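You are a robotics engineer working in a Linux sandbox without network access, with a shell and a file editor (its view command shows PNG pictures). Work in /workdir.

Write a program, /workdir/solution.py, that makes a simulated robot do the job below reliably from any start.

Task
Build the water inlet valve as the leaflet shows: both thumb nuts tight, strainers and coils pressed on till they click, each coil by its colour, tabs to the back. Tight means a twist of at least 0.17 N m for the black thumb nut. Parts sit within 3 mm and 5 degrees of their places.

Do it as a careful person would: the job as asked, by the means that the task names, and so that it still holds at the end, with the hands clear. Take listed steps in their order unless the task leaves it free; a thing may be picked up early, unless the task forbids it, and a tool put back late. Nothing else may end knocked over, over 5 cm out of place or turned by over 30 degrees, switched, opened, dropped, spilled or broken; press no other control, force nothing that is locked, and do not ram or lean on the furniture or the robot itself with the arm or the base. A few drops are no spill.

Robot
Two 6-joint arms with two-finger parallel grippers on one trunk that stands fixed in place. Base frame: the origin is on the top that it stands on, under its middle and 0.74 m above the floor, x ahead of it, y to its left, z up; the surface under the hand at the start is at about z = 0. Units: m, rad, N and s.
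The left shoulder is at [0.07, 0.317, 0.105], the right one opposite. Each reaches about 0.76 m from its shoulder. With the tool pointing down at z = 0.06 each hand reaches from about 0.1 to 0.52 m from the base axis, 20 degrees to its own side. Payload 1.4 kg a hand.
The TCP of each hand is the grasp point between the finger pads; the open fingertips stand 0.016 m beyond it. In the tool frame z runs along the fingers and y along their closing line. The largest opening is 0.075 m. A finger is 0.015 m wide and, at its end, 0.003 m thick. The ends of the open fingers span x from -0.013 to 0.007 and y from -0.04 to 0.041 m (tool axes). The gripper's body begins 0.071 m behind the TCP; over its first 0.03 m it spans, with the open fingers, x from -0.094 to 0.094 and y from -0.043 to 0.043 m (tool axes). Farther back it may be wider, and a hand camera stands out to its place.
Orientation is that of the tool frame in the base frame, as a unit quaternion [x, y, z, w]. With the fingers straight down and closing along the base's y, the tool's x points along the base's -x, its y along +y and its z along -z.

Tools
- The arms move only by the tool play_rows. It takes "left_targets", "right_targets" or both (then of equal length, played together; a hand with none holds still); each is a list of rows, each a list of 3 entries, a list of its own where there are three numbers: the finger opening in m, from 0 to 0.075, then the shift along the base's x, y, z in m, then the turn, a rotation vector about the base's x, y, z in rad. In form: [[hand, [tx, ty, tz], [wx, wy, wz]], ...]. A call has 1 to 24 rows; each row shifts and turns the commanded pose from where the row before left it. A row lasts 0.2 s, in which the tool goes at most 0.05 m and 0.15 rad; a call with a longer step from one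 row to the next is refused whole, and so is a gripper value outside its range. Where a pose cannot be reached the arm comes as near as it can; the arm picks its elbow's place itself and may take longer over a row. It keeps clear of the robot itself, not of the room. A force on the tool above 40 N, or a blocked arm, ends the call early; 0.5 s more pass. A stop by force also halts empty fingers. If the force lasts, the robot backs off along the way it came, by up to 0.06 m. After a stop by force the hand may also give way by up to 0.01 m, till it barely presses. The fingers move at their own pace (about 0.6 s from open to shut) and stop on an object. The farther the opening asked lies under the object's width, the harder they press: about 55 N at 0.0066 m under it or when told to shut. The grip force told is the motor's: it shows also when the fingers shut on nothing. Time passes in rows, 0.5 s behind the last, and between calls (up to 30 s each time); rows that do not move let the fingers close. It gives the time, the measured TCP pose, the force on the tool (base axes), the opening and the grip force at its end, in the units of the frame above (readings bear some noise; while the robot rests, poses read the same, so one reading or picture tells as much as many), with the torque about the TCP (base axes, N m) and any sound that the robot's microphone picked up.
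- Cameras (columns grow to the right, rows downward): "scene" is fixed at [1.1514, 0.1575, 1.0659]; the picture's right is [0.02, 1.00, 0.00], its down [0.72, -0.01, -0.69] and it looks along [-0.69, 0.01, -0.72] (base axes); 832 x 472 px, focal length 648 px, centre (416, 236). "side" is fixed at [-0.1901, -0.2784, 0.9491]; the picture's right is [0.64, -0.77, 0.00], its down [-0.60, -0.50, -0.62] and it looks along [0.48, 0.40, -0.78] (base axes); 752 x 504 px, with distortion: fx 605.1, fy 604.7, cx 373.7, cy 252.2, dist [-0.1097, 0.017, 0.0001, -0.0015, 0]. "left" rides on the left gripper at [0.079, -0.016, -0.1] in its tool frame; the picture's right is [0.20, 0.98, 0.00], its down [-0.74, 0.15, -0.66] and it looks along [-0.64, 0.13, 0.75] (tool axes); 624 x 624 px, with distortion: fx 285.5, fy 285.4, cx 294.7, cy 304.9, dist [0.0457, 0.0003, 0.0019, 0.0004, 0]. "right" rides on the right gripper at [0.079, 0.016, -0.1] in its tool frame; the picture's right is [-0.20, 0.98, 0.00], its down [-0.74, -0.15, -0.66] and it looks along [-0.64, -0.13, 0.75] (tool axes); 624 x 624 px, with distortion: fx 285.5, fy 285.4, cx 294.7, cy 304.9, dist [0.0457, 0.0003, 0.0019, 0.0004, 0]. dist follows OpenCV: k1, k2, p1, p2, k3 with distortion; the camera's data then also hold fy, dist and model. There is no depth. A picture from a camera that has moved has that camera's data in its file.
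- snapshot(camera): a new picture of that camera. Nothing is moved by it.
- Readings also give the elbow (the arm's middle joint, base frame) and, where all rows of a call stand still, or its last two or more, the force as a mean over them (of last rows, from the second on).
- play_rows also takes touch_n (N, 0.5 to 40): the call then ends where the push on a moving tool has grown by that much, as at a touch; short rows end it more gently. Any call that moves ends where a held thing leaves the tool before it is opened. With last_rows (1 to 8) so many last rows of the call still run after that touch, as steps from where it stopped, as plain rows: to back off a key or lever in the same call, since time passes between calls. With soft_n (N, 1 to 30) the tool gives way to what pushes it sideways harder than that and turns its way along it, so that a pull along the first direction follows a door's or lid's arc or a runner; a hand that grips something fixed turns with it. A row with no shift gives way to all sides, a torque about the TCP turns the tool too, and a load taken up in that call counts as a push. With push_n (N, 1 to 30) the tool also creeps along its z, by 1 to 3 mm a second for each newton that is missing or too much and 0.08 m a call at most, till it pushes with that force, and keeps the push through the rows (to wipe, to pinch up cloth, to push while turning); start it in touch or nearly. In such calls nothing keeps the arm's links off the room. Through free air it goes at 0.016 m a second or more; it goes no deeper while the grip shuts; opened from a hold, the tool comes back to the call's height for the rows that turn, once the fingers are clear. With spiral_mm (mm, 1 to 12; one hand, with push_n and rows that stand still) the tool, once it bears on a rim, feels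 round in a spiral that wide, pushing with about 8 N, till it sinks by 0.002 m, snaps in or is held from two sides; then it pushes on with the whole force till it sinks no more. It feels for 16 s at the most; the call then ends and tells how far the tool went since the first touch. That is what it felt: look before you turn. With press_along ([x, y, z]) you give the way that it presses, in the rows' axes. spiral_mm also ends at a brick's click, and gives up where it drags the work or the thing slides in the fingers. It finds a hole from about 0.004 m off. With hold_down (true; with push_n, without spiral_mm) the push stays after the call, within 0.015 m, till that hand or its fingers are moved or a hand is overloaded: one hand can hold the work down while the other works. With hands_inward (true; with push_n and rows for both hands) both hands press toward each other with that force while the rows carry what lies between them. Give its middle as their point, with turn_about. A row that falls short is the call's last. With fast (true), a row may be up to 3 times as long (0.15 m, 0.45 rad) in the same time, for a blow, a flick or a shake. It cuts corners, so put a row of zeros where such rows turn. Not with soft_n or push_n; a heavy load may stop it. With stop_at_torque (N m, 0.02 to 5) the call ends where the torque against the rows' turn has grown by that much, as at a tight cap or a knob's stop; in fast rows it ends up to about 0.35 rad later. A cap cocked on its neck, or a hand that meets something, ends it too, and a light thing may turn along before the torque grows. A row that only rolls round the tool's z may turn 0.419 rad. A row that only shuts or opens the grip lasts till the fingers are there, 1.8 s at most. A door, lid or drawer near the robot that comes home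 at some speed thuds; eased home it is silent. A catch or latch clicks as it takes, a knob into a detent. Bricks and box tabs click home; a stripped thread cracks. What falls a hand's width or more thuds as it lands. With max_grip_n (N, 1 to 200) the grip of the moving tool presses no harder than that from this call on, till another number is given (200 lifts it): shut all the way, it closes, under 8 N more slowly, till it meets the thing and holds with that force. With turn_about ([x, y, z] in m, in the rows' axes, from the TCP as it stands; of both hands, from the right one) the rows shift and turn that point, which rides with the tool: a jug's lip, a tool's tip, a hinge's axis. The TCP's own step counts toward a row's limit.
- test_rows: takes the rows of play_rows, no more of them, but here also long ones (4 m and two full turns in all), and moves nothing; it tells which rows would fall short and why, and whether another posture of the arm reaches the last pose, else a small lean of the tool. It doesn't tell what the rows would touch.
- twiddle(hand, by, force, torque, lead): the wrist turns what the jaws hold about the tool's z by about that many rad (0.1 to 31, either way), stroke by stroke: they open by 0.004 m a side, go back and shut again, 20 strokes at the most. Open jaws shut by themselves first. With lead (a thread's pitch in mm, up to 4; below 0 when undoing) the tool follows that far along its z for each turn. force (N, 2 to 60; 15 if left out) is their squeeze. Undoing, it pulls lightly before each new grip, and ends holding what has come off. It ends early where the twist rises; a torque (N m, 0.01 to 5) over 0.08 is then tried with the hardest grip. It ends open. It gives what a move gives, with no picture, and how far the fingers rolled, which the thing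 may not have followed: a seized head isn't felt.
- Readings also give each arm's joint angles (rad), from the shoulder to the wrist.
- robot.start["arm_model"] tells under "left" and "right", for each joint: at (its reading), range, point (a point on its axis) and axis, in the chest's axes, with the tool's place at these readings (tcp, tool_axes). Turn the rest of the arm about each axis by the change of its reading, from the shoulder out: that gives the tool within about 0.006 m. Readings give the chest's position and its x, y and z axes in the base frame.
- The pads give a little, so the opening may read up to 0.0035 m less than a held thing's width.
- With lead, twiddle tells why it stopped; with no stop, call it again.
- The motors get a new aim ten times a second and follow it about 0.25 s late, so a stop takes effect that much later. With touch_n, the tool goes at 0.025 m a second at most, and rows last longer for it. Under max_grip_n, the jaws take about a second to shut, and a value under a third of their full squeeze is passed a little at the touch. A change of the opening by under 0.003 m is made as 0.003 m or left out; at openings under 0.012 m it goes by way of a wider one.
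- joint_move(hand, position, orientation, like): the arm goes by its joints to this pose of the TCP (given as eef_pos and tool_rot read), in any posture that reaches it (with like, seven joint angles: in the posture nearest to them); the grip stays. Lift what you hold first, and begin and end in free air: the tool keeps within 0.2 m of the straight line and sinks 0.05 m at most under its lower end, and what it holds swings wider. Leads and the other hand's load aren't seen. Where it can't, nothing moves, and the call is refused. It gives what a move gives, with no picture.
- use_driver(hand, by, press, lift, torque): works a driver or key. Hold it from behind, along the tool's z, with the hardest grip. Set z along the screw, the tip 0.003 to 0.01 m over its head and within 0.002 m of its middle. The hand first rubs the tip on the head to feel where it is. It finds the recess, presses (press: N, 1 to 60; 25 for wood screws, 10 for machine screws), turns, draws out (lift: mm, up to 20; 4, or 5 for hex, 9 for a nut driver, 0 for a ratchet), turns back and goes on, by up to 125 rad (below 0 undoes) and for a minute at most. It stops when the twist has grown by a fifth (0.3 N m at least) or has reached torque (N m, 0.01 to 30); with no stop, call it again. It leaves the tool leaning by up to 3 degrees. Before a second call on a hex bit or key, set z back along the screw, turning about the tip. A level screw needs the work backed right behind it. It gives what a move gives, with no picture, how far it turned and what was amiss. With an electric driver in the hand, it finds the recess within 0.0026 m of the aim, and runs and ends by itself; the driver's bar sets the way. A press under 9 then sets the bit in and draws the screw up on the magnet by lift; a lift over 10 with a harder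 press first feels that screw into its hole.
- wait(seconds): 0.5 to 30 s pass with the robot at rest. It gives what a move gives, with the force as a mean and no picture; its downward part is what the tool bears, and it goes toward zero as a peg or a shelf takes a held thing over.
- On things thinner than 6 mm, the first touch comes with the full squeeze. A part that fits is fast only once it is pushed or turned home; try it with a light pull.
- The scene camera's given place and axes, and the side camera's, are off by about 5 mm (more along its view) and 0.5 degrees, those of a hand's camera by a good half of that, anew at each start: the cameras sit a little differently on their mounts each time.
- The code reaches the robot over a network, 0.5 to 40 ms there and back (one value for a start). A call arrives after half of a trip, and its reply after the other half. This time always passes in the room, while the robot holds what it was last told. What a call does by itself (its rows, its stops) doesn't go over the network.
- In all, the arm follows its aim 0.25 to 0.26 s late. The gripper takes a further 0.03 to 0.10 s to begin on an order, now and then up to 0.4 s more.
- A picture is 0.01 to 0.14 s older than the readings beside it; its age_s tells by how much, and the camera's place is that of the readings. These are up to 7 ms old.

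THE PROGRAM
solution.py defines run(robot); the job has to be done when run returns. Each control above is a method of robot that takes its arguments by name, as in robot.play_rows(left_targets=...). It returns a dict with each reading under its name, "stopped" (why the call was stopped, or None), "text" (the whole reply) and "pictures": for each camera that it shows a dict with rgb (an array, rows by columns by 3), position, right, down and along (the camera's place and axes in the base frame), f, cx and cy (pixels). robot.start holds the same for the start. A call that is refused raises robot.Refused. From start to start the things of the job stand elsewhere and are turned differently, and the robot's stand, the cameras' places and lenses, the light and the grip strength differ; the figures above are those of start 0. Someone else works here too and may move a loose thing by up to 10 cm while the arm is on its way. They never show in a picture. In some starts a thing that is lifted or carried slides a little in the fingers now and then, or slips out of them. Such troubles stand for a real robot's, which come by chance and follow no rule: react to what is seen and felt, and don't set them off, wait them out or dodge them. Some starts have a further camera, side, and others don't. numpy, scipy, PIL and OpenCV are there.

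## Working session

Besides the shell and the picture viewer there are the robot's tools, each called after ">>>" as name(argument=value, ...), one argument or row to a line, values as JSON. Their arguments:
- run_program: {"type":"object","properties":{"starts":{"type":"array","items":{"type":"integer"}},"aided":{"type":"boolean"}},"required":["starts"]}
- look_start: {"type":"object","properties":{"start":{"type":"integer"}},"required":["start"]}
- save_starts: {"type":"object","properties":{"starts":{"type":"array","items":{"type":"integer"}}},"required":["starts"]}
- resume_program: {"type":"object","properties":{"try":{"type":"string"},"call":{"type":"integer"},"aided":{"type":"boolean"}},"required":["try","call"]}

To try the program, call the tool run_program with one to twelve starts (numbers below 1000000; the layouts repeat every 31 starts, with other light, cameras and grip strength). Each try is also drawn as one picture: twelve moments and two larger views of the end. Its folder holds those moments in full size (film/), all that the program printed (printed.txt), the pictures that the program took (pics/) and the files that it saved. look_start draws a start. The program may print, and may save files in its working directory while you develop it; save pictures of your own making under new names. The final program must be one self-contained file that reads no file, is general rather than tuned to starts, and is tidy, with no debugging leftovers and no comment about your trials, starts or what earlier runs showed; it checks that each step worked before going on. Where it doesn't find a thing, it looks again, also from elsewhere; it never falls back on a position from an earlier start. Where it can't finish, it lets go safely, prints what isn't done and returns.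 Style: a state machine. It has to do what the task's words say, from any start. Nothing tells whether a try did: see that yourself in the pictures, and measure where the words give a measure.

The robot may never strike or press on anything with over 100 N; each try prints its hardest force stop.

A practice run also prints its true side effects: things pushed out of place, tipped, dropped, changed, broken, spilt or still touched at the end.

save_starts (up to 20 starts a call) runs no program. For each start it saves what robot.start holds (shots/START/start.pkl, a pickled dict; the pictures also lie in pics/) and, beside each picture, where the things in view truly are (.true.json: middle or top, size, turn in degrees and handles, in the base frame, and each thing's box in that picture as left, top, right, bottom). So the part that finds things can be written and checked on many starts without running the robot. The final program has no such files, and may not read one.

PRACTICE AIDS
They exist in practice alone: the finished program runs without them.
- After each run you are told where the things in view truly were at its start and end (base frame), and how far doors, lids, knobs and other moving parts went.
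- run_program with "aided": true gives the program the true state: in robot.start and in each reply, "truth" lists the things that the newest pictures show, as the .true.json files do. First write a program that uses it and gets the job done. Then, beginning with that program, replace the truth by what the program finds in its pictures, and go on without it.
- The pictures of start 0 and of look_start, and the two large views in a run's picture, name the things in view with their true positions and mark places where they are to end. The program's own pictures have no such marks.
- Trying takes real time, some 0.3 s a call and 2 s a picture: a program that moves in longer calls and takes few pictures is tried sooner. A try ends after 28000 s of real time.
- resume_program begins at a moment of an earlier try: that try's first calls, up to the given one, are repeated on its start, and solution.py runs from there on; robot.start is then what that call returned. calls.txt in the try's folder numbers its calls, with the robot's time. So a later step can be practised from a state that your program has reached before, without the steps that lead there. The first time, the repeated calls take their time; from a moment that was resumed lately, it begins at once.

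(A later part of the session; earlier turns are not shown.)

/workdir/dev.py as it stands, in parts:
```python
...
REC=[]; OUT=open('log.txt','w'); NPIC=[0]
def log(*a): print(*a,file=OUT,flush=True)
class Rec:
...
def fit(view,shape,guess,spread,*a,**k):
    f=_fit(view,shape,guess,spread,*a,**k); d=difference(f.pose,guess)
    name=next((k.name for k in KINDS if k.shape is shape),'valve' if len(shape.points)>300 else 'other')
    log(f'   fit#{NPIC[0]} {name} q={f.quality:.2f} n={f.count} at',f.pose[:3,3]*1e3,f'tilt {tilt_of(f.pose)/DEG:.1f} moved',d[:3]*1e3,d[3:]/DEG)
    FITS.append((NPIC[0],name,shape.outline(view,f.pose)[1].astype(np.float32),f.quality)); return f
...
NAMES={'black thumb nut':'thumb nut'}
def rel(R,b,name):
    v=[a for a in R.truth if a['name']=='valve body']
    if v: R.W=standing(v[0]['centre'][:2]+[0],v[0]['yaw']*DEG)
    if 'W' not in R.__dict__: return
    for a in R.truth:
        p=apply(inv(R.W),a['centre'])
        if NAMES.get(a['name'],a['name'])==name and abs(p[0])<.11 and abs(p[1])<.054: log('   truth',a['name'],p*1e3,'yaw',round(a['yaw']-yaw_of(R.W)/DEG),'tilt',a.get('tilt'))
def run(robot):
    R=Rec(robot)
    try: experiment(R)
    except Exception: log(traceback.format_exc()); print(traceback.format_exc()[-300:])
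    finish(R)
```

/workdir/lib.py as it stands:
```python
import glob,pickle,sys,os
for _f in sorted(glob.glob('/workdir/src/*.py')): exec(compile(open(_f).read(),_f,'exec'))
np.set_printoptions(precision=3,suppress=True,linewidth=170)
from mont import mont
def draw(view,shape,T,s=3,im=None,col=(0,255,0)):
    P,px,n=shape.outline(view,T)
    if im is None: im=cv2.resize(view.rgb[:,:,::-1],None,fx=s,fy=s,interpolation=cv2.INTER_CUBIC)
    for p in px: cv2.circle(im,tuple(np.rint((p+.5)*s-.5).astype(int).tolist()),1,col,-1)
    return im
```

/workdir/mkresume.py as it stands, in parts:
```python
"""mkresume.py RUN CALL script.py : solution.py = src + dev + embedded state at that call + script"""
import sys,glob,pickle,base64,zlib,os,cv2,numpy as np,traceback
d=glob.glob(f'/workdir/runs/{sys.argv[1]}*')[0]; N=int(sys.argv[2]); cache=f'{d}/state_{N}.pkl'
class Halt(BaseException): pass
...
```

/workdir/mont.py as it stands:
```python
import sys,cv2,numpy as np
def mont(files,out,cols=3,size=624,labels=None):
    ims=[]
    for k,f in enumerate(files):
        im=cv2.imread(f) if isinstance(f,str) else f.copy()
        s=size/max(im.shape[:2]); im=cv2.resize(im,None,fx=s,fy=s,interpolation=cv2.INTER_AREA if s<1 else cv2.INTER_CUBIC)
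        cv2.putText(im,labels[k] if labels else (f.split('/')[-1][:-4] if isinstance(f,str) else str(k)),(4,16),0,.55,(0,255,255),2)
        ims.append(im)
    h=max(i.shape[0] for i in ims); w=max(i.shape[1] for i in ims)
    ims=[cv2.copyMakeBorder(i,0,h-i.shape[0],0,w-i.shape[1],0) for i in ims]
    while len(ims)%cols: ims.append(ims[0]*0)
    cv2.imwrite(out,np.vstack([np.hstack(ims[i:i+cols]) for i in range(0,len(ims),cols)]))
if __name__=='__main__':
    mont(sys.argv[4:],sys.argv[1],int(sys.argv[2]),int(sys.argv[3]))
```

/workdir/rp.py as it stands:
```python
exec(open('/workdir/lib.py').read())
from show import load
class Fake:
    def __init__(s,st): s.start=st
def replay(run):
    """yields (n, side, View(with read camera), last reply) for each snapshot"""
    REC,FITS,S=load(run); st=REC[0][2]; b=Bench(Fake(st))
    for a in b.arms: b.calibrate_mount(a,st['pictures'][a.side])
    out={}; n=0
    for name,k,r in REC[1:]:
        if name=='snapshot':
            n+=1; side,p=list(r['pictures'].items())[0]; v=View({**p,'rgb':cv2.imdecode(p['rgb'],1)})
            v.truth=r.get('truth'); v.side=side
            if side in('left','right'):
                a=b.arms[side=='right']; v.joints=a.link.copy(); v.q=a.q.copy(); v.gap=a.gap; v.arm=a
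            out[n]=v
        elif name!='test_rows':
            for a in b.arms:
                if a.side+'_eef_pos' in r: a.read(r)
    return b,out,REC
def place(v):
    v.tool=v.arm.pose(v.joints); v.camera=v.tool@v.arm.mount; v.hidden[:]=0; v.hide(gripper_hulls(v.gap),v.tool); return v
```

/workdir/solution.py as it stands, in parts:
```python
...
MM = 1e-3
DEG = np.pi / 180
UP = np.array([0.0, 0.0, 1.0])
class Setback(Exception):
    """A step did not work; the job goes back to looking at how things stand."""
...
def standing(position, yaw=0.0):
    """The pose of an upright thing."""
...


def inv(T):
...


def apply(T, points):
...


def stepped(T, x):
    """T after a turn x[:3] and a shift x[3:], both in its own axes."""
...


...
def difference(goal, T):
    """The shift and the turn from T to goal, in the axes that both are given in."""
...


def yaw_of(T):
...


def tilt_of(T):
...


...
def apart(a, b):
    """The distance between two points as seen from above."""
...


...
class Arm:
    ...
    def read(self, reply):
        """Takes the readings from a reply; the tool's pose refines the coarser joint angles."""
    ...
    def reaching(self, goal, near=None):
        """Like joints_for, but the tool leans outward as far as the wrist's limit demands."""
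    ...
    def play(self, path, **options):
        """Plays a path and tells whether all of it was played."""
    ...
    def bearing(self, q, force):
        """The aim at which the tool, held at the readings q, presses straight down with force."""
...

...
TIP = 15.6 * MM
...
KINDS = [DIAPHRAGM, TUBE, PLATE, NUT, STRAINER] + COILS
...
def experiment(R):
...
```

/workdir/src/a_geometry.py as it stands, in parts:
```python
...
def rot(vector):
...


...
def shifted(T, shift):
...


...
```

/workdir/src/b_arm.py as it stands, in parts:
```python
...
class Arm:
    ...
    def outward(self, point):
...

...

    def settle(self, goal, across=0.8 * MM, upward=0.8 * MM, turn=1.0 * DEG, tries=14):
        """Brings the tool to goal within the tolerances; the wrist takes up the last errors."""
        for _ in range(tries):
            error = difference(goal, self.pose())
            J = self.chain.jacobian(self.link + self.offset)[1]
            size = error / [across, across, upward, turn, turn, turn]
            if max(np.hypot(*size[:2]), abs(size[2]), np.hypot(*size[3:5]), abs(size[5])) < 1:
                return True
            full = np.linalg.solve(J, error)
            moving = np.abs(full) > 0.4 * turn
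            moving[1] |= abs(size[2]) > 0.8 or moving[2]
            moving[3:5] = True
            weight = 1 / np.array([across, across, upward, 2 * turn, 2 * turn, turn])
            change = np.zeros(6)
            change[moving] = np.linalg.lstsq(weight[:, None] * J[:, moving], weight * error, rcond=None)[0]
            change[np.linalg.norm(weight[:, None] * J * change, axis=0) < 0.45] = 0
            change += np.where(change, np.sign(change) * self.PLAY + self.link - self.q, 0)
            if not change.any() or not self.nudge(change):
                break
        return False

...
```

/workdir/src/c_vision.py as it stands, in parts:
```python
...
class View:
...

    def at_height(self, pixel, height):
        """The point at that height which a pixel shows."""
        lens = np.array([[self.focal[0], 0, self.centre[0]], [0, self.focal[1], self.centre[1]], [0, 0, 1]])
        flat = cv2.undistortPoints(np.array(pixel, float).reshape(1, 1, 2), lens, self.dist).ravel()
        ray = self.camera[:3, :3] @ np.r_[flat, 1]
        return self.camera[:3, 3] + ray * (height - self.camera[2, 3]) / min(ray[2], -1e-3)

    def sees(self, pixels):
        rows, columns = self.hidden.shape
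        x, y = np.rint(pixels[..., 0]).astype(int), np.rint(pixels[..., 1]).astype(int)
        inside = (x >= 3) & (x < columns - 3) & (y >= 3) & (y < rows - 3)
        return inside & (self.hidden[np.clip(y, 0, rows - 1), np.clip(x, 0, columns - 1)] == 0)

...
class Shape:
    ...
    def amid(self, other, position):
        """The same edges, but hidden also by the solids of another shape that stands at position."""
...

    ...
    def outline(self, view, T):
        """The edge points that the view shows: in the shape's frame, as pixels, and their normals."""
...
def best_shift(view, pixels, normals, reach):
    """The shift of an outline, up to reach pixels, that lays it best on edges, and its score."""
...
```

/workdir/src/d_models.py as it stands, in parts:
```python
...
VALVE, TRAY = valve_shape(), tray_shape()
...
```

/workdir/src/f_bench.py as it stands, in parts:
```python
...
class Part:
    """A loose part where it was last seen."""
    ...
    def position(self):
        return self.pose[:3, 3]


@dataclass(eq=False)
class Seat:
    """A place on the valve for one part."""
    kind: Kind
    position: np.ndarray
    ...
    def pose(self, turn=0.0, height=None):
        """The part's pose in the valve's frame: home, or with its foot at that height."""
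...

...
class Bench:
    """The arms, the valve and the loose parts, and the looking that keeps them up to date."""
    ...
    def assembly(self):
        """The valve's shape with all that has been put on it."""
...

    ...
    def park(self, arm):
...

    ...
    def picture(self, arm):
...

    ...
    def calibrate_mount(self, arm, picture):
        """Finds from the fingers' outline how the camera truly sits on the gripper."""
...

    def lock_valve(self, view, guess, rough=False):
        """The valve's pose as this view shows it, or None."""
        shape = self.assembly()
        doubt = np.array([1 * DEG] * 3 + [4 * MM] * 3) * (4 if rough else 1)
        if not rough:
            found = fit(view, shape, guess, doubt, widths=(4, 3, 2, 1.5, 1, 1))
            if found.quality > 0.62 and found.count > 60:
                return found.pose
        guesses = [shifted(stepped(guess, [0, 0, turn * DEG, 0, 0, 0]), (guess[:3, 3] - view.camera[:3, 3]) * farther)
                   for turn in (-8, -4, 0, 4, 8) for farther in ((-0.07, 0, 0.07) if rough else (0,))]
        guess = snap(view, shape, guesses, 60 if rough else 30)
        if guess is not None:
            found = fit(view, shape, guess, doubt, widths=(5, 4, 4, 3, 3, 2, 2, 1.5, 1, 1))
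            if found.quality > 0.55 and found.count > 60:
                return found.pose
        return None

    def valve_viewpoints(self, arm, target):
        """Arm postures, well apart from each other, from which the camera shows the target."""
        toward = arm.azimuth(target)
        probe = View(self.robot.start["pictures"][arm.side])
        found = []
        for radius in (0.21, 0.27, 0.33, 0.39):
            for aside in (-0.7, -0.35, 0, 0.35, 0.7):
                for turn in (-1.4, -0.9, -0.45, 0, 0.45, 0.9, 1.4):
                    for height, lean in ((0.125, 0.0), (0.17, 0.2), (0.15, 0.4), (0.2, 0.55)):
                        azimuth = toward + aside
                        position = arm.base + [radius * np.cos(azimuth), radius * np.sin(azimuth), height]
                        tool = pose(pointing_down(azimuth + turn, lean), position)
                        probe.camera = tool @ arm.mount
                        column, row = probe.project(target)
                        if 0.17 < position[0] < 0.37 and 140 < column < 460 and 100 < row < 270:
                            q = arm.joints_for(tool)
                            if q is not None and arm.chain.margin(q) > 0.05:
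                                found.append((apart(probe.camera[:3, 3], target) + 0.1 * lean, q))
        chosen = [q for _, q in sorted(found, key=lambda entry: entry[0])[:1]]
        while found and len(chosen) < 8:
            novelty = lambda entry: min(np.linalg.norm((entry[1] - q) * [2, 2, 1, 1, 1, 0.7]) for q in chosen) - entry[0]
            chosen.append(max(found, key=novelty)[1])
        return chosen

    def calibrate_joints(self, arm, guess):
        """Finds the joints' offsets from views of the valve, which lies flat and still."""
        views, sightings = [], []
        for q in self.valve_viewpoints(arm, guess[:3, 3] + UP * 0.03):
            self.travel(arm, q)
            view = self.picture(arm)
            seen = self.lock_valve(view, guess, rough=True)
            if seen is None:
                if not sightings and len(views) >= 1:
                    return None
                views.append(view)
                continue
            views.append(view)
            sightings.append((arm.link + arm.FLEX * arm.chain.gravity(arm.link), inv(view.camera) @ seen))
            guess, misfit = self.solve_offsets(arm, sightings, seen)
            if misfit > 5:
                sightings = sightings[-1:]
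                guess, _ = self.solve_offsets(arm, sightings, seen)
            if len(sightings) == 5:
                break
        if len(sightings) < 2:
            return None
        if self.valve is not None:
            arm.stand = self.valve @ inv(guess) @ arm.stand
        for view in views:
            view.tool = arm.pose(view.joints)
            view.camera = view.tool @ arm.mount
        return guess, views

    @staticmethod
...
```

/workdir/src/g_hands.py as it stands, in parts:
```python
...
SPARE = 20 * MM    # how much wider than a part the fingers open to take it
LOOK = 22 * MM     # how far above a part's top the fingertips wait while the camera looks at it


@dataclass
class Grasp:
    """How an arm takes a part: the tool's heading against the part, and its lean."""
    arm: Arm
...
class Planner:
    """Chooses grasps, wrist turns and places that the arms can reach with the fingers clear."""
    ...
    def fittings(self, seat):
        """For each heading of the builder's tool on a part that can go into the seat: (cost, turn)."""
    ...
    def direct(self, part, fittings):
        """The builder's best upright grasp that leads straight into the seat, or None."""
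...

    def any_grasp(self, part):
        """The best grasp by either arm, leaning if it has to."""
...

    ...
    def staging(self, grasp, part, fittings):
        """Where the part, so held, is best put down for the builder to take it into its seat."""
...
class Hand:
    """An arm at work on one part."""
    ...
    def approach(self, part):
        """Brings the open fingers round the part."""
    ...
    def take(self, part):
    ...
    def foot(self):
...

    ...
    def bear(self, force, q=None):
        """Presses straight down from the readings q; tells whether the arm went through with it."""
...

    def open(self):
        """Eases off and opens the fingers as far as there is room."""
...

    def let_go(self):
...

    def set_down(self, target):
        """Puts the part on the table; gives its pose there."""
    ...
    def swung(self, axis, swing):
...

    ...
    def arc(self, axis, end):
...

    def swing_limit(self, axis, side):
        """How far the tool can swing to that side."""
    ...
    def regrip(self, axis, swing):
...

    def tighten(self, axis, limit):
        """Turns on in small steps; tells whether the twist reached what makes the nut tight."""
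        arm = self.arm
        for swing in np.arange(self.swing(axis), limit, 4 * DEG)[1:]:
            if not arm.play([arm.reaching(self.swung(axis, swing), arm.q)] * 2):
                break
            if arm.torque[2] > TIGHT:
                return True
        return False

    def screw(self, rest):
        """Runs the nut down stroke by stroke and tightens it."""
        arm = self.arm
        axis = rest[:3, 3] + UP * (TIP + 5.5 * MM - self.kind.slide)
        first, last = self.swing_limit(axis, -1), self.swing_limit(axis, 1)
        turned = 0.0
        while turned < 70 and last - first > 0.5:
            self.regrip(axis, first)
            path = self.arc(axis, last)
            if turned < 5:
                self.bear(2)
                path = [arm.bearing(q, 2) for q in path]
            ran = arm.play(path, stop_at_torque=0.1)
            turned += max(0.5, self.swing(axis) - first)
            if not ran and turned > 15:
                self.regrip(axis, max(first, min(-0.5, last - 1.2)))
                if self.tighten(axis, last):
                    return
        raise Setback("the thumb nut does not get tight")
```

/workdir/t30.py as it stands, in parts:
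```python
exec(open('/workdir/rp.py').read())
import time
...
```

```bash
cd /workdir; python - <<'E'
s=open('src/g_hands.py').read()
old=s[s.index('    def tighten('):]
s=s.replace(old,'''    def tighten(self, axis, limit):
        """Turns on in small steps till the twist is ample; gives the greatest twist that was read."""
        arm, most = self.arm, 0.0
        for swing in np.arange(self.swing(axis), limit, 4 * DEG)[1:]:
            moved = arm.play([arm.reaching(self.swung(axis, swing), arm.q)] * 2)
            most = max(most, arm.torque[2])
            if most > AMPLE_TWIST or not moved:
                break
        return most

    def screw(self, rest):
        """Runs the nut down stroke by stroke and tightens it."""
        arm = self.arm
        axis = rest[:3, 3] + UP * (TIP + 5.5 * MM - self.kind.slide)
        first, last = self.swing_limit(axis, -1), self.swing_limit(axis, 1)
        turned, twists = 0.0, []
        while turned < 70 and last - first > 0.5:
            self.regrip(axis, first)
            path = self.arc(axis, last)
            if turned < 5:
                self.bear(2)
                path = [arm.bearing(q, 2) for q in path]
            ran = arm.play(path, stop_at_torque=0.1)
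            turned += max(0.5, self.swing(axis) - first)
            if not ran and turned > 15:
                self.regrip(axis, max(first, min(-0.5, last - 1.2)))
                twists.append(self.tighten(axis, min(last, 0.9)))
                if twists[-1] > AMPLE_TWIST or min([0.0, *twists][-2:]) > LEAST_TWIST:
                    return
        raise Setback("the thumb nut does not get tight")
''')
s=s.replace('''the camera looks at it
''','''the camera looks at it

# Twists in N m as they are read, which is with up to 0.15 N m of the joints' friction.  The lesser
# one counts where the pads slip on the knurl before the other is reached.
AMPLE_TWIST, LEAST_TWIST = 0.45, 0.34
''',1)
open('src/g_hands.py','w').write(s)
s=open('src/f_bench.py').read()
s=s.replace('''        return self.pose[:3, 3]

''','''        return self.pose[:3, 3]

    @property
    def upright(self):
        return standing(self.position, yaw_of(self.pose))

''',1)
s=s.replace('''    def valve_viewpoints(''','''    def follow_valve(self, view):
        """The valve's pose as this view shows it; it is also noted as where the valve now stands."""
        valve = self.lock_valve(view, self.valve)
        if valve is None:
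            raise Setback("the valve is not where it was")
        self.valve = standing([*valve[:2, 3], 0], yaw_of(valve))
        return valve

    def is_home(self, seat, view):
        """Whether the view shows the part in its seat."""
        shape, home = seat.kind.shape.amid(self.assembly(), -seat.position), self.follow_valve(view) @ seat.pose()
        doubt = [1.5 * DEG, 1.5 * DEG, 1e-4 if seat.kind.grips is None else 5 * DEG, MM, MM, 3 * MM]
        found = fit(view, shape, home, doubt, widths=(3, 2, 2, 1.5, 1, 1))
        error = difference(found.pose, home)
        return found.quality > 0.45 and np.linalg.norm(error[:3]) < 2.6 * MM and np.linalg.norm(error[3:]) < 4.5 * DEG

    def valve_viewpoints(''')
s=s.replace('''        for view in views:
            view.tool = arm.pose(view.joints)
            view.camera = view.tool @ arm.mount
        return guess, views
''','''        return guess
''')
s=s.replace('''        views, sightings = [], []
        for q in self.valve_viewpoints(arm, guess[:3, 3] + UP * 0.03):
''','''        sightings = []
        for count, q in enumerate(self.valve_viewpoints(arm, guess[:3, 3] + UP * 0.03)):
''').replace('''                if not sightings and len(views) >= 1:
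                    return None
                views.append(view)
                continue
            views.append(view)
''','''                if count > 1 and not sightings:
                    break
                continue
''').replace('''        if len(sightings) < 2:
            return None
''','''        if len(sightings) < 2:
            raise Setback(f"the {arm.side} camera does not find the valve")
''').replace('''which lies flat and still."""''','''which lies flat and still; gives its pose."""''')
open('src/f_bench.py','w').write(s)
E
cat > src/e_search.py <<'E'
E
cat > src/h_job.py <<'E'


# ------------------------------------------------------------------------------ the state machine

class Job:
    """Each state is a method that does its bit and returns the next state."""

    PATIENCE = 8  # setbacks that one step may have

    def __init__(self, robot):
        self.bench = Bench(robot)
        self.planner = Planner(self.bench)
        self.views = []
        self.seat = self.part = self.hand = self.fittings = self.place = self.rest = None
        self.setbacks = 0

    def run(self):
        state = self.wake
        while state is not None:
            try:
                state = state()
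            except (Setback, self.bench.robot.Refused) as setback:
                print(f"Setback: {setback}.")
                self.setbacks += 1
                state = self.recover if self.setbacks <= self.PATIENCE else self.give_up

    # Getting to know the bench.

    def wake(self):
        bench = self.bench
        for arm in bench.arms:
            bench.calibrate_mount(arm, bench.robot.start["pictures"][arm.side])
            bench.park(arm)
        return self.survey

    def survey(self):
        self.views = self.bench.survey()
        return self.calibrate

    def calibrate(self):
        bench = self.bench
        guess = find_valve(self.views, bench)
        bench.builder, bench.helper = sorted(bench.arms, key=lambda arm: apart(arm.base, guess[:3, 3]))
        bench.valve = None
        bench.valve = bench.calibrate_joints(bench.builder, guess)
        bench.calibrate_joints(bench.helper, bench.valve)
        for view in self.views:
            view.camera = view.arm.pose(view.joints) @ view.arm.mount
        bench.trays = find_trays(self.views, bench)
        bench.parts = find_parts(self.views, bench)
        return self.choose

    # One step of the leaflet.

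    def choose(self):
        """Picks the next seat, a part for it and the way of that part: straight in, or by a stop."""
        bench, planner = self.bench, self.planner
        self.hand = self.part = self.place = None
        self.seat = next((seat for seat in bench.seats if not seat.done), None)
        if self.seat is None:
            return self.finish
        parts = [part for part in bench.parts if part.kind is self.seat.kind]
        if not parts:
            raise Setback(f"no {self.seat.kind.name} is to be seen")
        self.fittings = planner.fittings(self.seat)
        for self.part in sorted(parts, key=lambda part: (len(part.spurned), apart(part.position, bench.builder.base))):
            grasp = planner.direct(self.part, self.fittings)
            if grasp is None:
                grasp = planner.any_grasp(self.part)
                self.place = grasp and planner.staging(grasp, self.part, self.fittings)
                if self.place is None:
                    continue
            self.hand = Hand(bench, grasp)
            return self.pick
        raise Setback(f"no {self.seat.kind.name} can be brought to its seat")

    def pick(self):
        self.hand.approach(self.part)
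        self.part.spurned.append(self.hand.grasp)
        self.hand.take(self.part)
        self.bench.parts.remove(self.part)
        return self.insert if self.place is None else self.hand_over

    def hand_over(self):
        self.bench.parts.append(Part(self.seat.kind, self.hand.set_down(self.place)))
        return self.choose

    def insert(self):
        self.rest = self.hand.insert(self.seat, self.fittings[self.hand.grasp.heading][1])
        return {"lay": self.release, "press": self.press, "screw": self.screw}[self.seat.kind.fasten]

    def press(self):
        if not self.hand.press():
            raise Setback(f"the {self.seat} does not click")
        return self.release

    def screw(self):
        self.hand.screw(self.rest)
        return self.release

    def release(self):
        self.hand.let_go()
        return self.check

    def check(self):
        if not self.bench.is_home(self.seat, self.bench.picture(self.hand.arm)):
            raise Setback(f"the {self.seat} does not sit right")
        self.seat.done, self.setbacks = True, 0
        return self.choose

    # Setbacks and endings.

    def recover(self):
        """Frees the hand and looks at how things stand."""
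        bench, hand = self.bench, self.hand
        if bench.valve is None:
            return self.survey
        around = None
        if hand is not None:
            self.hand, around = None, hand.arm.pose()[:3, 3]
            hand.let_go()
        views = bench.survey(around)
        found = find_parts(views, bench)
        bench.parts = found + [part for part in bench.parts
                               if around is not None and apart(part.position, around) > 0.12
                               and all(apart(part.position, other.position) > 0.02 for other in found)]
        return self.choose

    def give_up(self):
        return self.finish

    def finish(self):
        bench = self.bench
        if bench.active is not None:
            bench.park(bench.active)
        missing = [str(seat) for seat in bench.seats if not seat.done]
        print("Not done: " + ", ".join(missing) if missing else "The valve is built.")


def run(robot):
    Job(robot).run()
E
python - <<'E'
s=open('/workdir/dev.py').read()
s=s.replace("REC=[];","import sys\nREC=[];")
s=s[:s.index('def run(robot)')]+'''def trace(cls,name,after=None):
    f=getattr(cls,name)
    def g(s,*a,**k):
        try: r=f(s,*a,**k)
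        except Setback as e:
            if not hasattr(e,'told'): e.told=1; log(f'SETBACK in {name}: {e} [call {RR[0].n} pic {NPIC[0]}]')
            raise
        if after: after(s,r,*a)
        return r
    g.__name__=name; setattr(cls,name,g)
RR=[None]
def _chosen(j,r):
    if j.hand: g=j.hand.grasp; log('=====',j.seat,'call',RR[0].n,'t',RR[0].t,g.arm.side,'part',j.part.position*1e3,f'heading {g.heading/DEG:.0f} lean {g.lean} cost {g.cost:.2f}','place',None if j.place is None else (j.place[:2,3]*1e3,round(yaw_of(j.place)/DEG)))
def _radial(h,v): o=h.arm.outward(h.foot()[:3,3]); return np.array([o,np.cross(UP,o),UP])@v
trace(Job,'choose',_chosen)
for n_ in('pick','hand_over','insert','press','screw','release','recover','survey','calibrate'): trace(Job,n_)
trace(Job,'check',lambda j,r:rel(RR[0],j.bench,j.seat.kind.name))
trace(Hand,'take',lambda h,r,*a:log(' TAKEN gap',h.arm.gap,'held',h.held[:3,3]*1e3,'tilt %.1f'%(tilt_of(h.foot())/DEG)))
trace(Hand,'align',lambda h,m,*a:log(' ALIGNED',_radial(h,(h.foot()-m)[:3,3])*1e3,difference(h.foot(),m)[3:]/DEG,'call',RR[0].n))
trace(Hand,'enter',lambda h,r,m:log(' ENTER',r,_radial(h,(h.foot()-m)[:3,3])*1e3,'F',h.arm.force))
trace(Hand,'lower',lambda h,r,*a:log(' LOWER short %.1f'%(r*1e3),'F',h.arm.force))
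trace(Hand,'bear',lambda h,r,F,*a:log(' BEAR',F,r,'z %.1f'%(h.foot()[2,3]*1e3),'F',h.arm.force))
trace(Hand,'swing_limit',lambda h,r,*a:log(' LIMIT %.2f'%r))
trace(Hand,'regrip',lambda h,r,*a:log(' REGRIP',h.arm.gap,'z %.1f'%((h.arm.pose()[2,3]-TIP)*1e3)))
trace(Hand,'tighten',lambda h,r,ax,*a:log(' TIGHTEN',r,'swing %.2f'%h.swing(ax)))
trace(Bench,'calibrate_joints',lambda b,r,a,*k:log('CALIBRATED',a.side,a.offset/DEG,a.stand[:3,3]*1e3,r[:3,3]*1e3))
def run(robot):
    R=RR[0]=Rec(robot)
    try: experiment(R) if 'experiment' in globals() else Job(R).run()
    except Exception: log(traceback.format_exc()); print(traceback.format_exc()[-300:])
    finish(R)
'''
open('/workdir/dev.py','w').write(s)
E
cat > cheat.py <<'E'
# ---- truth in place of the search
def _truth(views=None):
    out=[]
    for nm,k,r in REC[::-1]:
        if nm=='snapshot' and 'truth' in r and (views is None or len(out)<10**9):
            new=[a for a in r['truth'] if not any(b['name']==a['name'] and apart(a['centre'],b['centre'])<.003 for b in out)]
            out+=new; views=views[1:]
            if not views: break
    return out
def _valve():
    v=next(a for nm,k,r in REC[::-1] for a in r.get('truth',[]) if a['name']=='valve body'); return standing(v['centre'][:2]+[0],v['yaw']*DEG)
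def find_valve(views,b): return _valve()
def find_trays(views,b):
    X=b.valve@inv(_valve()); return [X@standing(a['centre'][:2]+[0],(a['yaw']+90)*DEG) for a in _truth(views+[0]*10) if 'tray' in a['name']]
def find_parts(views,b):
    W=_valve(); X=b.valve@inv(W); out=[]
    for a in _truth(views+[0]*10*(not b.parts)):
        k=[k for k in KINDS if k.name==NAMES.get(a['name'],a['name'])]; p=apply(inv(W),a['centre'])
        if k and not(abs(p[0])<.11 and abs(p[1])<.054):
            k=k[0]; T=standing(np.array(a['centre'])-UP*k.top/2,a['yaw']*DEG)
            if k in COILS: T=stepped(T,[0,0,0,0,-.0035,0])
            if a.get('tilt',0)<20: out.append(Part(k,X@T))
            else: log('TIPPED',a)
    log('PARTS',[(p.kind.name,np.round(p.position*1e3).tolist()) for p in out],len(b.trays)); return out
Job.PATIENCE=3
E
cat src/*.py dev.py cheat.py > solution.py; python -c "import solution" && rm -f log.txt; python -m pyflakes solution.py 2>/dev/null | head
```

```text
(no output)
```

>>> run_program(
  starts=[31,40,42,46],
  aided=true,
)

```text
start 31: the program ran to its end; ended at 358 s after 256 calls; force stops 0; side effects: valve diaphragm is still touched; picture: runs/017_start31/film.png
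truly, at the start (base frame, m): valve body middle [0.334, 0.183, 0.033], turned -162.0 degrees; diaphragm middle [0.167, 0.442, 0.007], turned 27.0 degrees; guide tube middle [0.326, 0.53, 0.027], turned -90.0 degrees; diaphragm middle [0.164, 0.538, 0.007], turned -103.0 degrees; guide tube middle [0.326, 0.46, 0.027], turned -90.0 degrees; diaphragm middle [0.256, 0.39, 0.011], turned -90.0 degrees; guide tube middle [0.326, 0.39, 0.027], turned -90.0 degrees; clamp plate middle [0.349, -0.1, 0.018], turned -89.0 degrees; black thumb nut middle [0.414, -0.039, 0.011], turned -89.0 degrees; strainer middle [0.396, 0.475, 0.013], turned -90.0 degrees; black thumb nut middle [0.416, -0.119, 0.011], turned -89.0 degrees; strainer middle [0.396, 0.405, 0.013], turned -90.0 degrees; red coil middle [0.254, -0.103, 0.019], turned -89.0 degrees; white coil middle [0.262, -0.185, 0.019], turned -142.0 degrees; blue coil middle [0.253, -0.031, 0.019], turned -89.0 degrees; seal tray middle [0.334, 0.46, 0.007], turned -90.0 degrees
truly, at the end (base frame, m): valve body middle [0.334, 0.183, 0.033], turned -162.0 degrees; diaphragm middle [0.378, 0.186, 0.061], turned -103.0 degrees; guide tube middle [0.326, 0.53, 0.027], turned -90.0 degrees; diaphragm middle [0.164, 0.538, 0.007], turned -103.0 degrees; guide tube middle [0.326, 0.46, 0.027], turned -90.0 degrees; diaphragm middle [0.256, 0.39, 0.011], turned -90.0 degrees; guide tube middle [0.326, 0.39, 0.027], turned -90.0 degrees; clamp plate middle [0.349, -0.1, 0.018], turned -89.0 degrees; black thumb nut middle [0.414, -0.039, 0.011], turned -89.0 degrees; strainer middle [0.396, 0.475, 0.013], turned -90.0 degrees; black thumb nut middle [0.416, -0.119, 0.011], turned -89.0 degrees; strainer middle [0.396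, 0.405, 0.013], turned -90.0 degrees; red coil middle [0.254, -0.103, 0.019], turned -89.0 degrees; white coil middle [0.262, -0.185, 0.019], turned -142.0 degrees; blue coil middle [0.253, -0.031, 0.019], turned -89.0 degrees; valve leaflet middle [0.58, 0.18, 0.133], turned -90.0 degrees
Setback: the right camera does not find the valve.
^^^^^^^^^^^^^^^^
  File "solution.py", line 1656, in settle
    n=s.robot.n; e0=difference(goal,s.pose()); ok=_settle(s,goal,*a,**k); e=difference(goal,s.pose())
                                                  ~~~~~~~^^^^^^^^^^^^^^^
TypeError: Arm.settle() got multiple values for argument 'tries'

start 40: the program ran to its end; ended at 219 s after 145 calls; force stops 0; side effects: valve diaphragm is still touched; picture: runs/017_start40/film.png
truly, at the start (base frame, m): valve body middle [0.232, -0.053, 0.033], turned 178.0 degrees; diaphragm middle [0.121, 0.362, 0.007], turned 71.0 degrees; guide tube middle [0.276, 0.28, 0.027], turned -90.0 degrees; diaphragm middle [0.109, 0.186, 0.007], turned -159.0 degrees; guide tube middle [0.276, 0.21, 0.027], turned -90.0 degrees; diaphragm middle [0.206, 0.14, 0.011], turned -90.0 degrees; guide tube middle [0.276, 0.14, 0.027], turned -90.0 degrees; clamp plate middle [0.304, -0.35, 0.018], turned -90.0 degrees; black thumb nut middle [0.371, -0.29, 0.011], turned -90.0 degrees; strainer middle [0.346, 0.225, 0.013], turned -90.0 degrees; black thumb nut middle [0.371, -0.37, 0.011], turned -90.0 degrees; strainer middle [0.346, 0.155, 0.013], turned -90.0 degrees; red coil middle [0.208, -0.378, 0.019], turned -126.0 degrees; white coil middle [0.226, -0.453, 0.019], turned 125.0 degrees; blue coil middle [0.21, -0.278, 0.019], turned -90.0 degrees; coil tray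 middle [0.284, -0.35, 0.008], turned -90.0 degrees
truly, at the end (base frame, m): valve body middle [0.232, -0.053, 0.033], turned 178.0 degrees; diaphragm middle [0.121, 0.362, 0.007], turned 71.0 degrees; guide tube middle [0.276, 0.28, 0.027], turned -90.0 degrees; diaphragm middle [0.109, 0.186, 0.007], turned -159.0 degrees; guide tube middle [0.276, 0.21, 0.027], turned -90.0 degrees; diaphragm middle [0.273, -0.068, 0.062], turned -152.0 degrees; guide tube middle [0.276, 0.14, 0.027], turned -90.0 degrees; clamp plate middle [0.304, -0.35, 0.018], turned -90.0 degrees; black thumb nut middle [0.371, -0.29, 0.011], turned -90.0 degrees; strainer middle [0.346, 0.225, 0.013], turned -90.0 degrees; black thumb nut middle [0.371, -0.37, 0.011], turned -90.0 degrees; strainer middle [0.346, 0.155, 0.013], turned -90.0 degrees; red coil middle [0.208, -0.378, 0.019], turned -126.0 degrees; white coil middle [0.226, -0.453, 0.019], turned 125.0 degrees; blue coil middle [0.21, -0.278, 0.019], turned -90.0 degrees; valve leaflet middle [0.539, -0.131, 0.133], turned -89.0 degrees
^^^^^^^^^^^^^^^^
  File "solution.py", line 1656, in settle
    n=s.robot.n; e0=difference(goal,s.pose()); ok=_settle(s,goal,*a,**k); e=difference(goal,s.pose())
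                                                  ~~~~~~~^^^^^^^^^^^^^^^
TypeError: Arm.settle() got multiple values for argument 'tries'

start 42: the program ran to its end; ended at 232 s after 162 calls; force stops 0; side effects: valve diaphragm is still touched; picture: runs/017_start42/film.png
truly, at the start (base frame, m): valve body middle [0.241, 0.197, 0.033], turned 24.0 degrees; diaphragm middle [0.223, 0.528, 0.011], turned -143.0 degrees; guide tube middle [0.326, 0.53, 0.027], turned -90.0 degrees; diaphragm middle [0.256, 0.46, 0.011], turned -90.0 degrees; guide tube middle [0.326, 0.46, 0.027], turned -90.0 degrees; diaphragm middle [0.256, 0.39, 0.011], turned -90.0 degrees; guide tube middle [0.326, 0.39, 0.027], turned -90.0 degrees; clamp plate middle [0.354, -0.1, 0.018], turned -90.0 degrees; black thumb nut middle [0.421, -0.04, 0.011], turned -90.0 degrees; strainer middle [0.396, 0.475, 0.013], turned -90.0 degrees; black thumb nut middle [0.421, -0.12, 0.011], turned -90.0 degrees; strainer middle [0.396, 0.405, 0.013], turned -90.0 degrees; red coil middle [0.26, -0.1, 0.019], turned -90.0 degrees; white coil middle [0.26, -0.172, 0.019], turned -90.0 degrees; blue coil middle [0.26, -0.028, 0.019], turned -90.0 degrees; coil tray middle [0.334, -0.1, 0.008], turned -90.0 degrees
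truly, at the end (base frame, m): valve body middle [0.241, 0.197, 0.033], turned 24.0 degrees; diaphragm middle [0.223, 0.528, 0.011], turned -143.0 degrees; guide tube middle [0.326, 0.53, 0.027], turned -90.0 degrees; diaphragm middle [0.256, 0.46, 0.011], turned -90.0 degrees; guide tube middle [0.326, 0.46, 0.027], turned -90.0 degrees; diaphragm middle [0.192, 0.192, 0.059], turned -171.0 degrees; guide tube middle [0.326, 0.39, 0.027], turned -90.0 degrees; clamp plate middle [0.354, -0.1, 0.018], turned -90.0 degrees; black thumb nut middle [0.421, -0.04, 0.011], turned -90.0 degrees; strainer middle [0.396, 0.475, 0.013], turned -90.0 degrees; black thumb nut middle [0.421, -0.12, 0.011], turned -90.0 degrees; strainer middle [0.396, 0.405, 0.013], turned -90.0 degrees; red coil middle [0.26, -0.1, 0.019], turned -90.0 degrees; white coil middle [0.26, -0.172, 0.019], turned -90.0 degrees; blue coil middle [0.26, -0.028, 0.019], turned -90.0 degrees; seal tray middle [0.334, 0.46, 0.007], turned -90.0 degrees
^^^^^^^^^^^^^^^^
  File "solution.py", line 1656, in settle
    n=s.robot.n; e0=difference(goal,s.pose()); ok=_settle(s,goal,*a,**k); e=difference(goal,s.pose())
                                                  ~~~~~~~^^^^^^^^^^^^^^^
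TypeError: Arm.settle() got multiple values for argument 'tries'

start 46: the program ran to its end; ended at 219 s after 154 calls; force stops 0; side effects: valve diaphragm is still touched; picture: runs/017_start46/film.png
truly, at the start (base frame, m): valve body middle [0.239, -0.077, 0.033], turned -23.0 degrees; diaphragm middle [0.201, 0.254, 0.011], turned -110.0 degrees; guide tube middle [0.276, 0.28, 0.027], turned -90.0 degrees; diaphragm middle [0.013, 0.169, 0.007], turned -59.0 degrees; guide tube middle [0.276, 0.21, 0.027], turned -90.0 degrees; diaphragm middle [0.206, 0.14, 0.011], turned -90.0 degrees; guide tube middle [0.276, 0.14, 0.027], turned -90.0 degrees; clamp plate middle [0.304, -0.35, 0.018], turned -90.0 degrees; black thumb nut middle [0.371, -0.29, 0.011], turned -90.0 degrees; strainer middle [0.346, 0.225, 0.013], turned -90.0 degrees; black thumb nut middle [0.371, -0.37, 0.011], turned -90.0 degrees; strainer middle [0.346, 0.155, 0.013], turned -90.0 degrees; red coil middle [0.21, -0.35, 0.019], turned -90.0 degrees; white coil middle [0.169, -0.453, 0.02], turned 35.0 degrees; blue coil middle [0.21, -0.278, 0.019], turned -90.0 degrees; coil tray middle [0.284, -0.35, 0.008], turned -90.0 degrees
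truly, at the end (base frame, m): valve body middle [0.239, -0.077, 0.033], turned -23.0 degrees; diaphragm middle [0.201, 0.254, 0.011], turned -110.0 degrees; guide tube middle [0.276, 0.28, 0.027], turned -90.0 degrees; diaphragm middle [0.013, 0.169, 0.007], turned -59.0 degrees; guide tube middle [0.276, 0.21, 0.027], turned -90.0 degrees; diaphragm middle [0.199, -0.047, 0.06], turned 172.0 degrees; guide tube middle [0.276, 0.14, 0.027], turned -90.0 degrees; clamp plate middle [0.304, -0.35, 0.018], turned -90.0 degrees; black thumb nut middle [0.371, -0.29, 0.011], turned -90.0 degrees; strainer middle [0.346, 0.225, 0.013], turned -90.0 degrees; black thumb nut middle [0.371, -0.37, 0.011], turned -90.0 degrees; strainer middle [0.346, 0.155, 0.013], turned -90.0 degrees; red coil middle [0.21, -0.35, 0.019], turned -90.0 degrees; white coil middle [0.169, -0.453, 0.02], turned 35.0 degrees; blue coil middle [0.21, -0.278, 0.019], turned -90.0 degrees; seal tray middle [0.284, 0.21, 0.007], turned -90.0 degrees
^^^^^^^^^^^^^^^^
  File "solution.py", line 1656, in settle
    n=s.robot.n; e0=difference(goal,s.pose()); ok=_settle(s,goal,*a,**k); e=difference(goal,s.pose())
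                                                  ~~~~~~~^^^^^^^^^^^^^^^
TypeError: Arm.settle() got multiple values for argument 'tries'
```

```bash
cd /workdir; python - <<'E'
s=open('src/b_arm.py').read()
s=s.replace("turn=1.0 * DEG, tries=14):","turn=1.0 * DEG, yaw=None, tries=14):")
s=s.replace('''the wrist takes up the last errors."""
''','''the wrist takes up the last errors."""
        yaw = yaw or turn
''')
s=s.replace("size = error / [across, across, upward, turn, turn, turn]","size = error / [across, across, upward, turn, turn, yaw]")
s=s.replace("moving[3:5] = True","moving[3:5] = True\n            moving[5] |= abs(size[5]) > 0.8 or moving[0]")
s=s.replace("2 * turn, 2 * turn, turn])","2 * turn, 2 * turn, yaw])")
open('src/b_arm.py','w').write(s)
E
cut -c1-170 runs/017_start31/log.txt | head -40; python show.py 017_start31 27,28,29,30 0.65 -
```

```text
   fit#0 other q=0.94 n=124 at [157.55 538.2  125.25] tilt 179.2 moved [-0.85 -0.3   0.25] [ 0.27 -0.13 -0.04]
   fit#0 other q=0.94 n=124 at [ 392.5 -295.3  132.5] tilt 179.0 moved [-2.8 -0.5  4.3] [-0.19 -0.13  0.13]
   fit#25 valve q=0.89 n=592 at [333.52 186.04  -4.5 ] tilt 0.2 moved [ 1.23 -0.4  -4.5 ] [-0.16 -0.16  1.27]
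   fit#26 valve q=0.94 n=587 at [328.05 183.42  -4.2 ] tilt 1.2 moved [ 2.49 -3.38 -4.2 ] [ 0.18  1.19 -0.09]
   fit#27 valve q=0.89 n=605 at [332.5  179.51   1.74] tilt 1.8 moved [-2.33 -2.09  1.74] [-1.76 -0.03 -0.28]
   fit#28 valve q=0.88 n=582 at [332.76 183.16   0.74] tilt 0.6 moved [-0.93 -0.33  0.74] [-0.58  0.03 -0.01]
   fit#29 valve q=0.89 n=564 at [333.27 185.22   0.43] tilt 0.3 moved [ 0.08 -0.23  0.43] [-0.24 -0.15 -0.26]
CALIBRATED left [ 0.   -0.3  -0.63  0.8  -0.53 -0.35] [-0.   -0.   -0.46] [332.27 185.26   0.  ]
   fit#30 valve q=0.39 n=581 at [328.45 154.23 -17.62] tilt 3.3 moved [-0.02 -1.8  -2.96] [-2.54  2.05 -3.92]
   fit#31 valve q=0.43 n=498 at [284.35  98.01  13.64] tilt 2.5 moved [ 5.2   5.76 -3.33] [-2.35 -0.72 -1.18]
   fit#32 valve q=0.45 n=540 at [321.27 122.02  13.99] tilt 3.5 moved [-1.91  0.34 -3.08] [-3.47 -0.54 -1.71]
SETBACK in calibrate_joints: the right camera does not find the valve [call 135 pic 32]
PARTS [('diaphragm', [161.0, 442.0, 0.0]), ('guide tube', [319.0, 532.0, 4.0]), ('diaphragm', [157.0, 538.0, 0.0]), ('guide tube', [320.0, 462.0, 4.0]), ('diaphragm', [25
===== diaphragm at -46 mm call 240 t 334.4 left part [161.31 441.66   0.25] heading 30 lean 0 cost 0.01 place None
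   fit#56 diaphragm q=0.90 n=90 at [164.11 443.58   2.26] tilt 0.9 moved [-0.47 -0.23  2.01] [ 0.26  0.87 -0.  ]
   fit#57 diaphragm q=0.81 n=83 at [164.24 443.98   2.31] tilt 1.4 moved [0.13 0.4  0.05] [ 0.64  0.25 -0.01]
   settle True calls=3 from [ 2.36  1.82 -2.66] [ 0.29 -0.4   0.03] to [0.33 0.09 0.19] [ 0.33 -0.14  0.02]
   fit#58 diaphragm q=0.62 n=52 at [161.95 444.29  24.51] tilt 1.7 moved [-0.41  0.62 -0.51] [ 0.2   0.24 -0.  ]
 TAKEN gap 0.0102 held [-0.5   1.87 21.92] tilt 1.7
   fit#59 diaphragm q=0.63 n=51 at [378.02 187.09  53.48] tilt 0.5 moved [-0.11 -0.07 -0.08] [ 0.02 -0.04  0.  ]
   fit#59 valve q=0.89 n=539 at [331.91 183.95  -0.46] tilt 0.2 moved [-0.36 -1.31 -0.46] [-0.05 -0.2   0.15]
Traceback (most recent call last):
  File "solution.py", line 1697, in run
    try: experiment(R) if 'experiment' in globals() else Job(R).run()
                                                         ~~~~~~~~~~^^
  File "solution.py", line 1509, in run
    state = state()
  File "solution.py", line 1672, in g
    try: r=f(s,*a,**k)
           ~^^^^^^^^^^
  File "solution.py", line 1577, in insert
    self.rest = self.hand.insert(self.seat, self.fittings[self.hand.grasp.heading][1])
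                ~~~~~~~~~~~~~~~~^^^^^^^^^^^^^^^^^^^^^^^^^^^^^^^^^^^^^^^^^^^^^^^^^^^^^^
  File "solution.py", line 1402, in insert
    mouth = self.align(shifted(seat.pose(turn, height), aside))
  File "solution.py", line 1672, in g
    try: r=f(s,*a,**k)
           ~^^^^^^^^^^
  File "solution.py", line 1375, in align
    self.arm.settle(goal @ inv(self.held), 0.3 * MM, 0.9 * MM, 0.8 * DEG,
```

View /workdir/v/s.png

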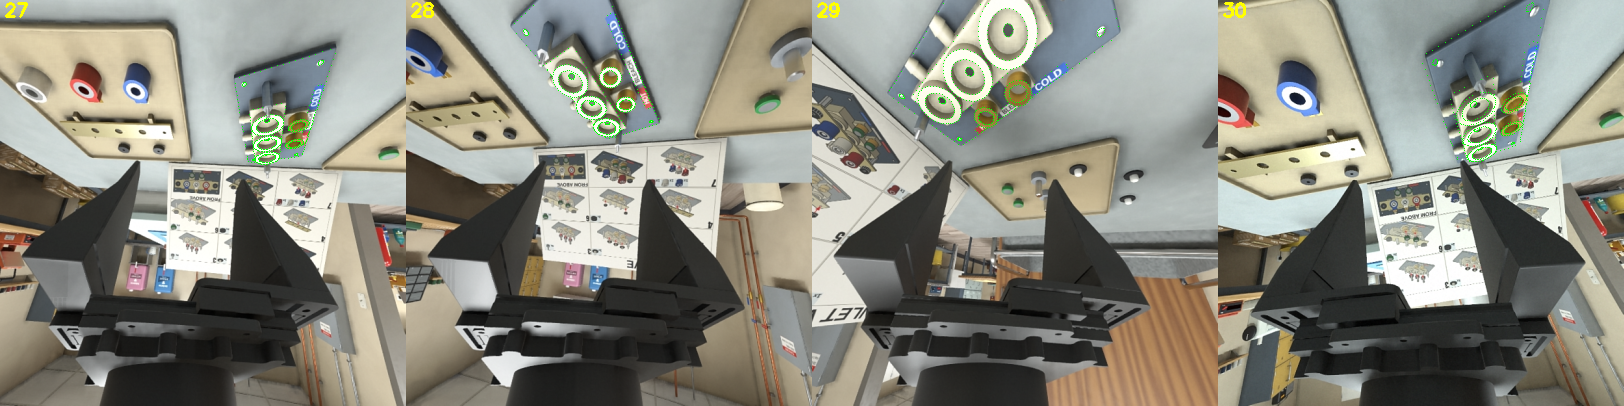

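```bash
cd /workdir; cp v/s.png v/a.png; python show.py 017_start31 30,31,32 0.85 0,0,624,400; mv v/s.png v/b.png; mv v/a.png v/s.png; grep -E "fit#5[0-5]|CALIB" runs/017_start31/log.txt | cut -c1-150
```

```text
CALIBRATED left [ 0.   -0.3  -0.63  0.8  -0.53 -0.35] [-0.   -0.   -0.46] [332.27 185.26   0.  ]
```

View /workdir/v/b.png

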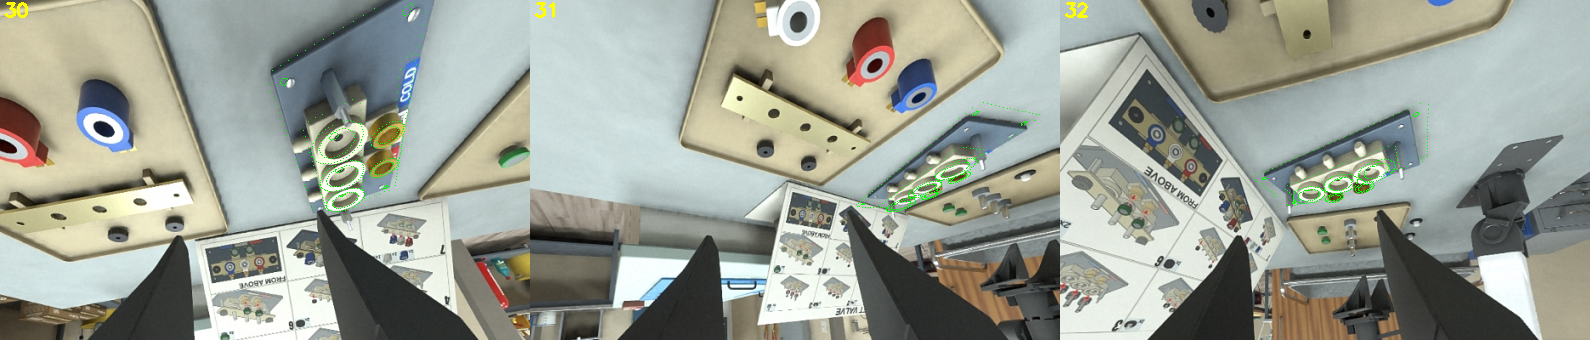

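```bash
cd /workdir; python - <<'E'
s=open('src/f_bench.py').read()
old=s[s.index('    def lock_valve'):s.index('    def follow_valve')]
s=s.replace(old,'''    def lock_valve(self, view, guess):
        """The valve's pose as this view shows it, or None.  If it isn't near the guess, the camera
        may point some degrees aside, so the outline is sought all round."""
        shape, eye = self.assembly(), view.camera[:3, 3]
        doubt = np.array([1 * DEG] * 3 + [4 * MM] * 3)
        found = fit(view, shape, guess, doubt, widths=(4, 3, 2, 1.5, 1, 1))
        if found.quality > 0.7 and found.count > 60:
            return found.pose
        options = []
        for turn in (-8, -4, 0, 4, 8):
            for farther in (-0.06, 0, 0.06):
                start = shifted(stepped(guess, [0, 0, turn * DEG, 0, 0, 0]), (guess[:3, 3] - eye) * farther)
                points, pixels, normals = shape.outline(view, start)
                if len(points) > 60:
                    shift, score = best_shift(view, pixels, normals, 60)
                    swing = rot(np.cross(view.ray(pixels.mean(0)), view.ray(pixels.mean(0) + shift)))
                    options.append((score, pose(swing, eye - swing @ eye) @ start))
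        for _, start in sorted(options, key=lambda option: -option[0])[:5]:
            other = fit(view, shape, start, 4 * doubt, widths=(5, 4, 4, 3, 3, 2, 2, 1.5, 1, 1))
            if other.quality > found.quality and other.count > 60:
                found = other
            if found.quality > 0.75:
                break
        return found.pose if found.quality > 0.58 and found.count > 60 else None

''').replace("self.lock_valve(view, guess, rough=True)","self.lock_valve(view, guess)")
open('src/f_bench.py','w').write(s)
s=open('src/c_vision.py').read()
old=s[s.index('    def at_height'):s.index('    def sees')]
s=s.replace(old,'''    def ray(self, pixel):
        """The direction in which a pixel looks."""
        lens = np.array([[self.focal[0], 0, self.centre[0]], [0, self.focal[1], self.centre[1]], [0, 0, 1]])
        flat = np.r_[cv2.undistortPoints(np.array(pixel, float).reshape(1, 1, 2), lens, self.dist).ravel(), 1]
        return self.camera[:3, :3] @ flat / np.linalg.norm(flat)

    def at_height(self, pixel, height):
        """The point at that height which a pixel shows."""
        ray = self.ray(pixel)
        return self.camera[:3, 3] + ray * (height - self.camera[2, 3]) / min(ray[2], -1e-3)

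''')
open('src/c_vision.py','w').write(s)
E
cat > t31.py <<'E'
exec(open('/workdir/rp.py').read())
import time
_fit=fit; LAST=[]
def fit(*a,**k):
    f=_fit(*a,**k); LAST.append(f.quality); return f
for run in sys.argv[1:]:
    b,V,REC=replay(run); tv=next(a for nm,k,r in REC for a in r.get('truth',[]) if a['name']=='valve body'); W=standing(tv['centre'][:2]+[0],tv['yaw']*DEG); out=[]; t=time.time()
    for n,v in V.items():
        if v.gap<.07: continue
        place(v); cnt=len(VALVE.outline(v,W)[0])
        if cnt<330 or np.linalg.norm(v.camera[:3,3]-W[:3,3])>.5: continue
        LAST.clear(); r=b.lock_valve(v,W); out.append(f'{n}{v.side[0]}:{max(LAST):.2f}/{len(LAST)}'+('' if r is not None else '!!'))
    print(run,' '.join(out),round(time.time()-t,1))
E
python t31.py 017_start31 017_start40 017_start42 017_start46 012_start11 012_start23
```

```text
017_start31 8l:0.87/2 9l:0.88/2 10l:0.90/1 25l:0.89/1 26l:0.94/2 27l:0.89/1 28l:0.88/1 29l:0.89/1 30r:0.89/2 32r:0.80/2 40l:0.89/2 41l:0.84/2 42l:0.85/1 54r:0.85/2 1.5
017_start40 7l:0.88/2 9l:0.93/2 17r:0.74/6 18r:0.71/6 19r:0.77/2 20r:0.75/6 21r:0.75/6 22r:0.74/6 23r:0.78/3 24r:0.75/2 25r:0.83/2 26l:0.86/2 27l:0.94/2 28l:0.87/2 29l:0.90/2 30l:0.87/2 31l:0.94/2 3.6
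017_start42 5l:0.89/1 9l:0.90/2 10l:0.89/2 11l:0.89/2 24l:0.88/2 25l:0.87/2 26l:0.91/2 27l:0.89/2 28l:0.84/2 29r:0.82/2 31r:0.83/2 32r:0.91/2 1.8
017_start46 11l:0.88/2 19r:0.80/2 20r:0.78/2 21r:0.79/2 22r:0.89/2 23r:0.77/1 24r:0.84/2 25r:0.87/1 26r:0.84/2 27l:0.91/2 28l:0.74/1 29l:0.85/2 30l:0.91/2 31l:0.89/2 2.0
012_start11 1l:0.88/2 2l:0.87/2 3l:0.89/2 4l:0.87/2 5l:0.90/1 6r:0.84/2 8r:0.85/2 9r:0.92/2 1.2
012_start23 1r:0.90/2 2r:0.77/2 3r:0.89/2 4r:0.89/2 5r:0.80/2 6l:0.89/2 7l:0.87/2 8l:0.89/2 9l:0.93/2 10l:0.88/2 1.6
```

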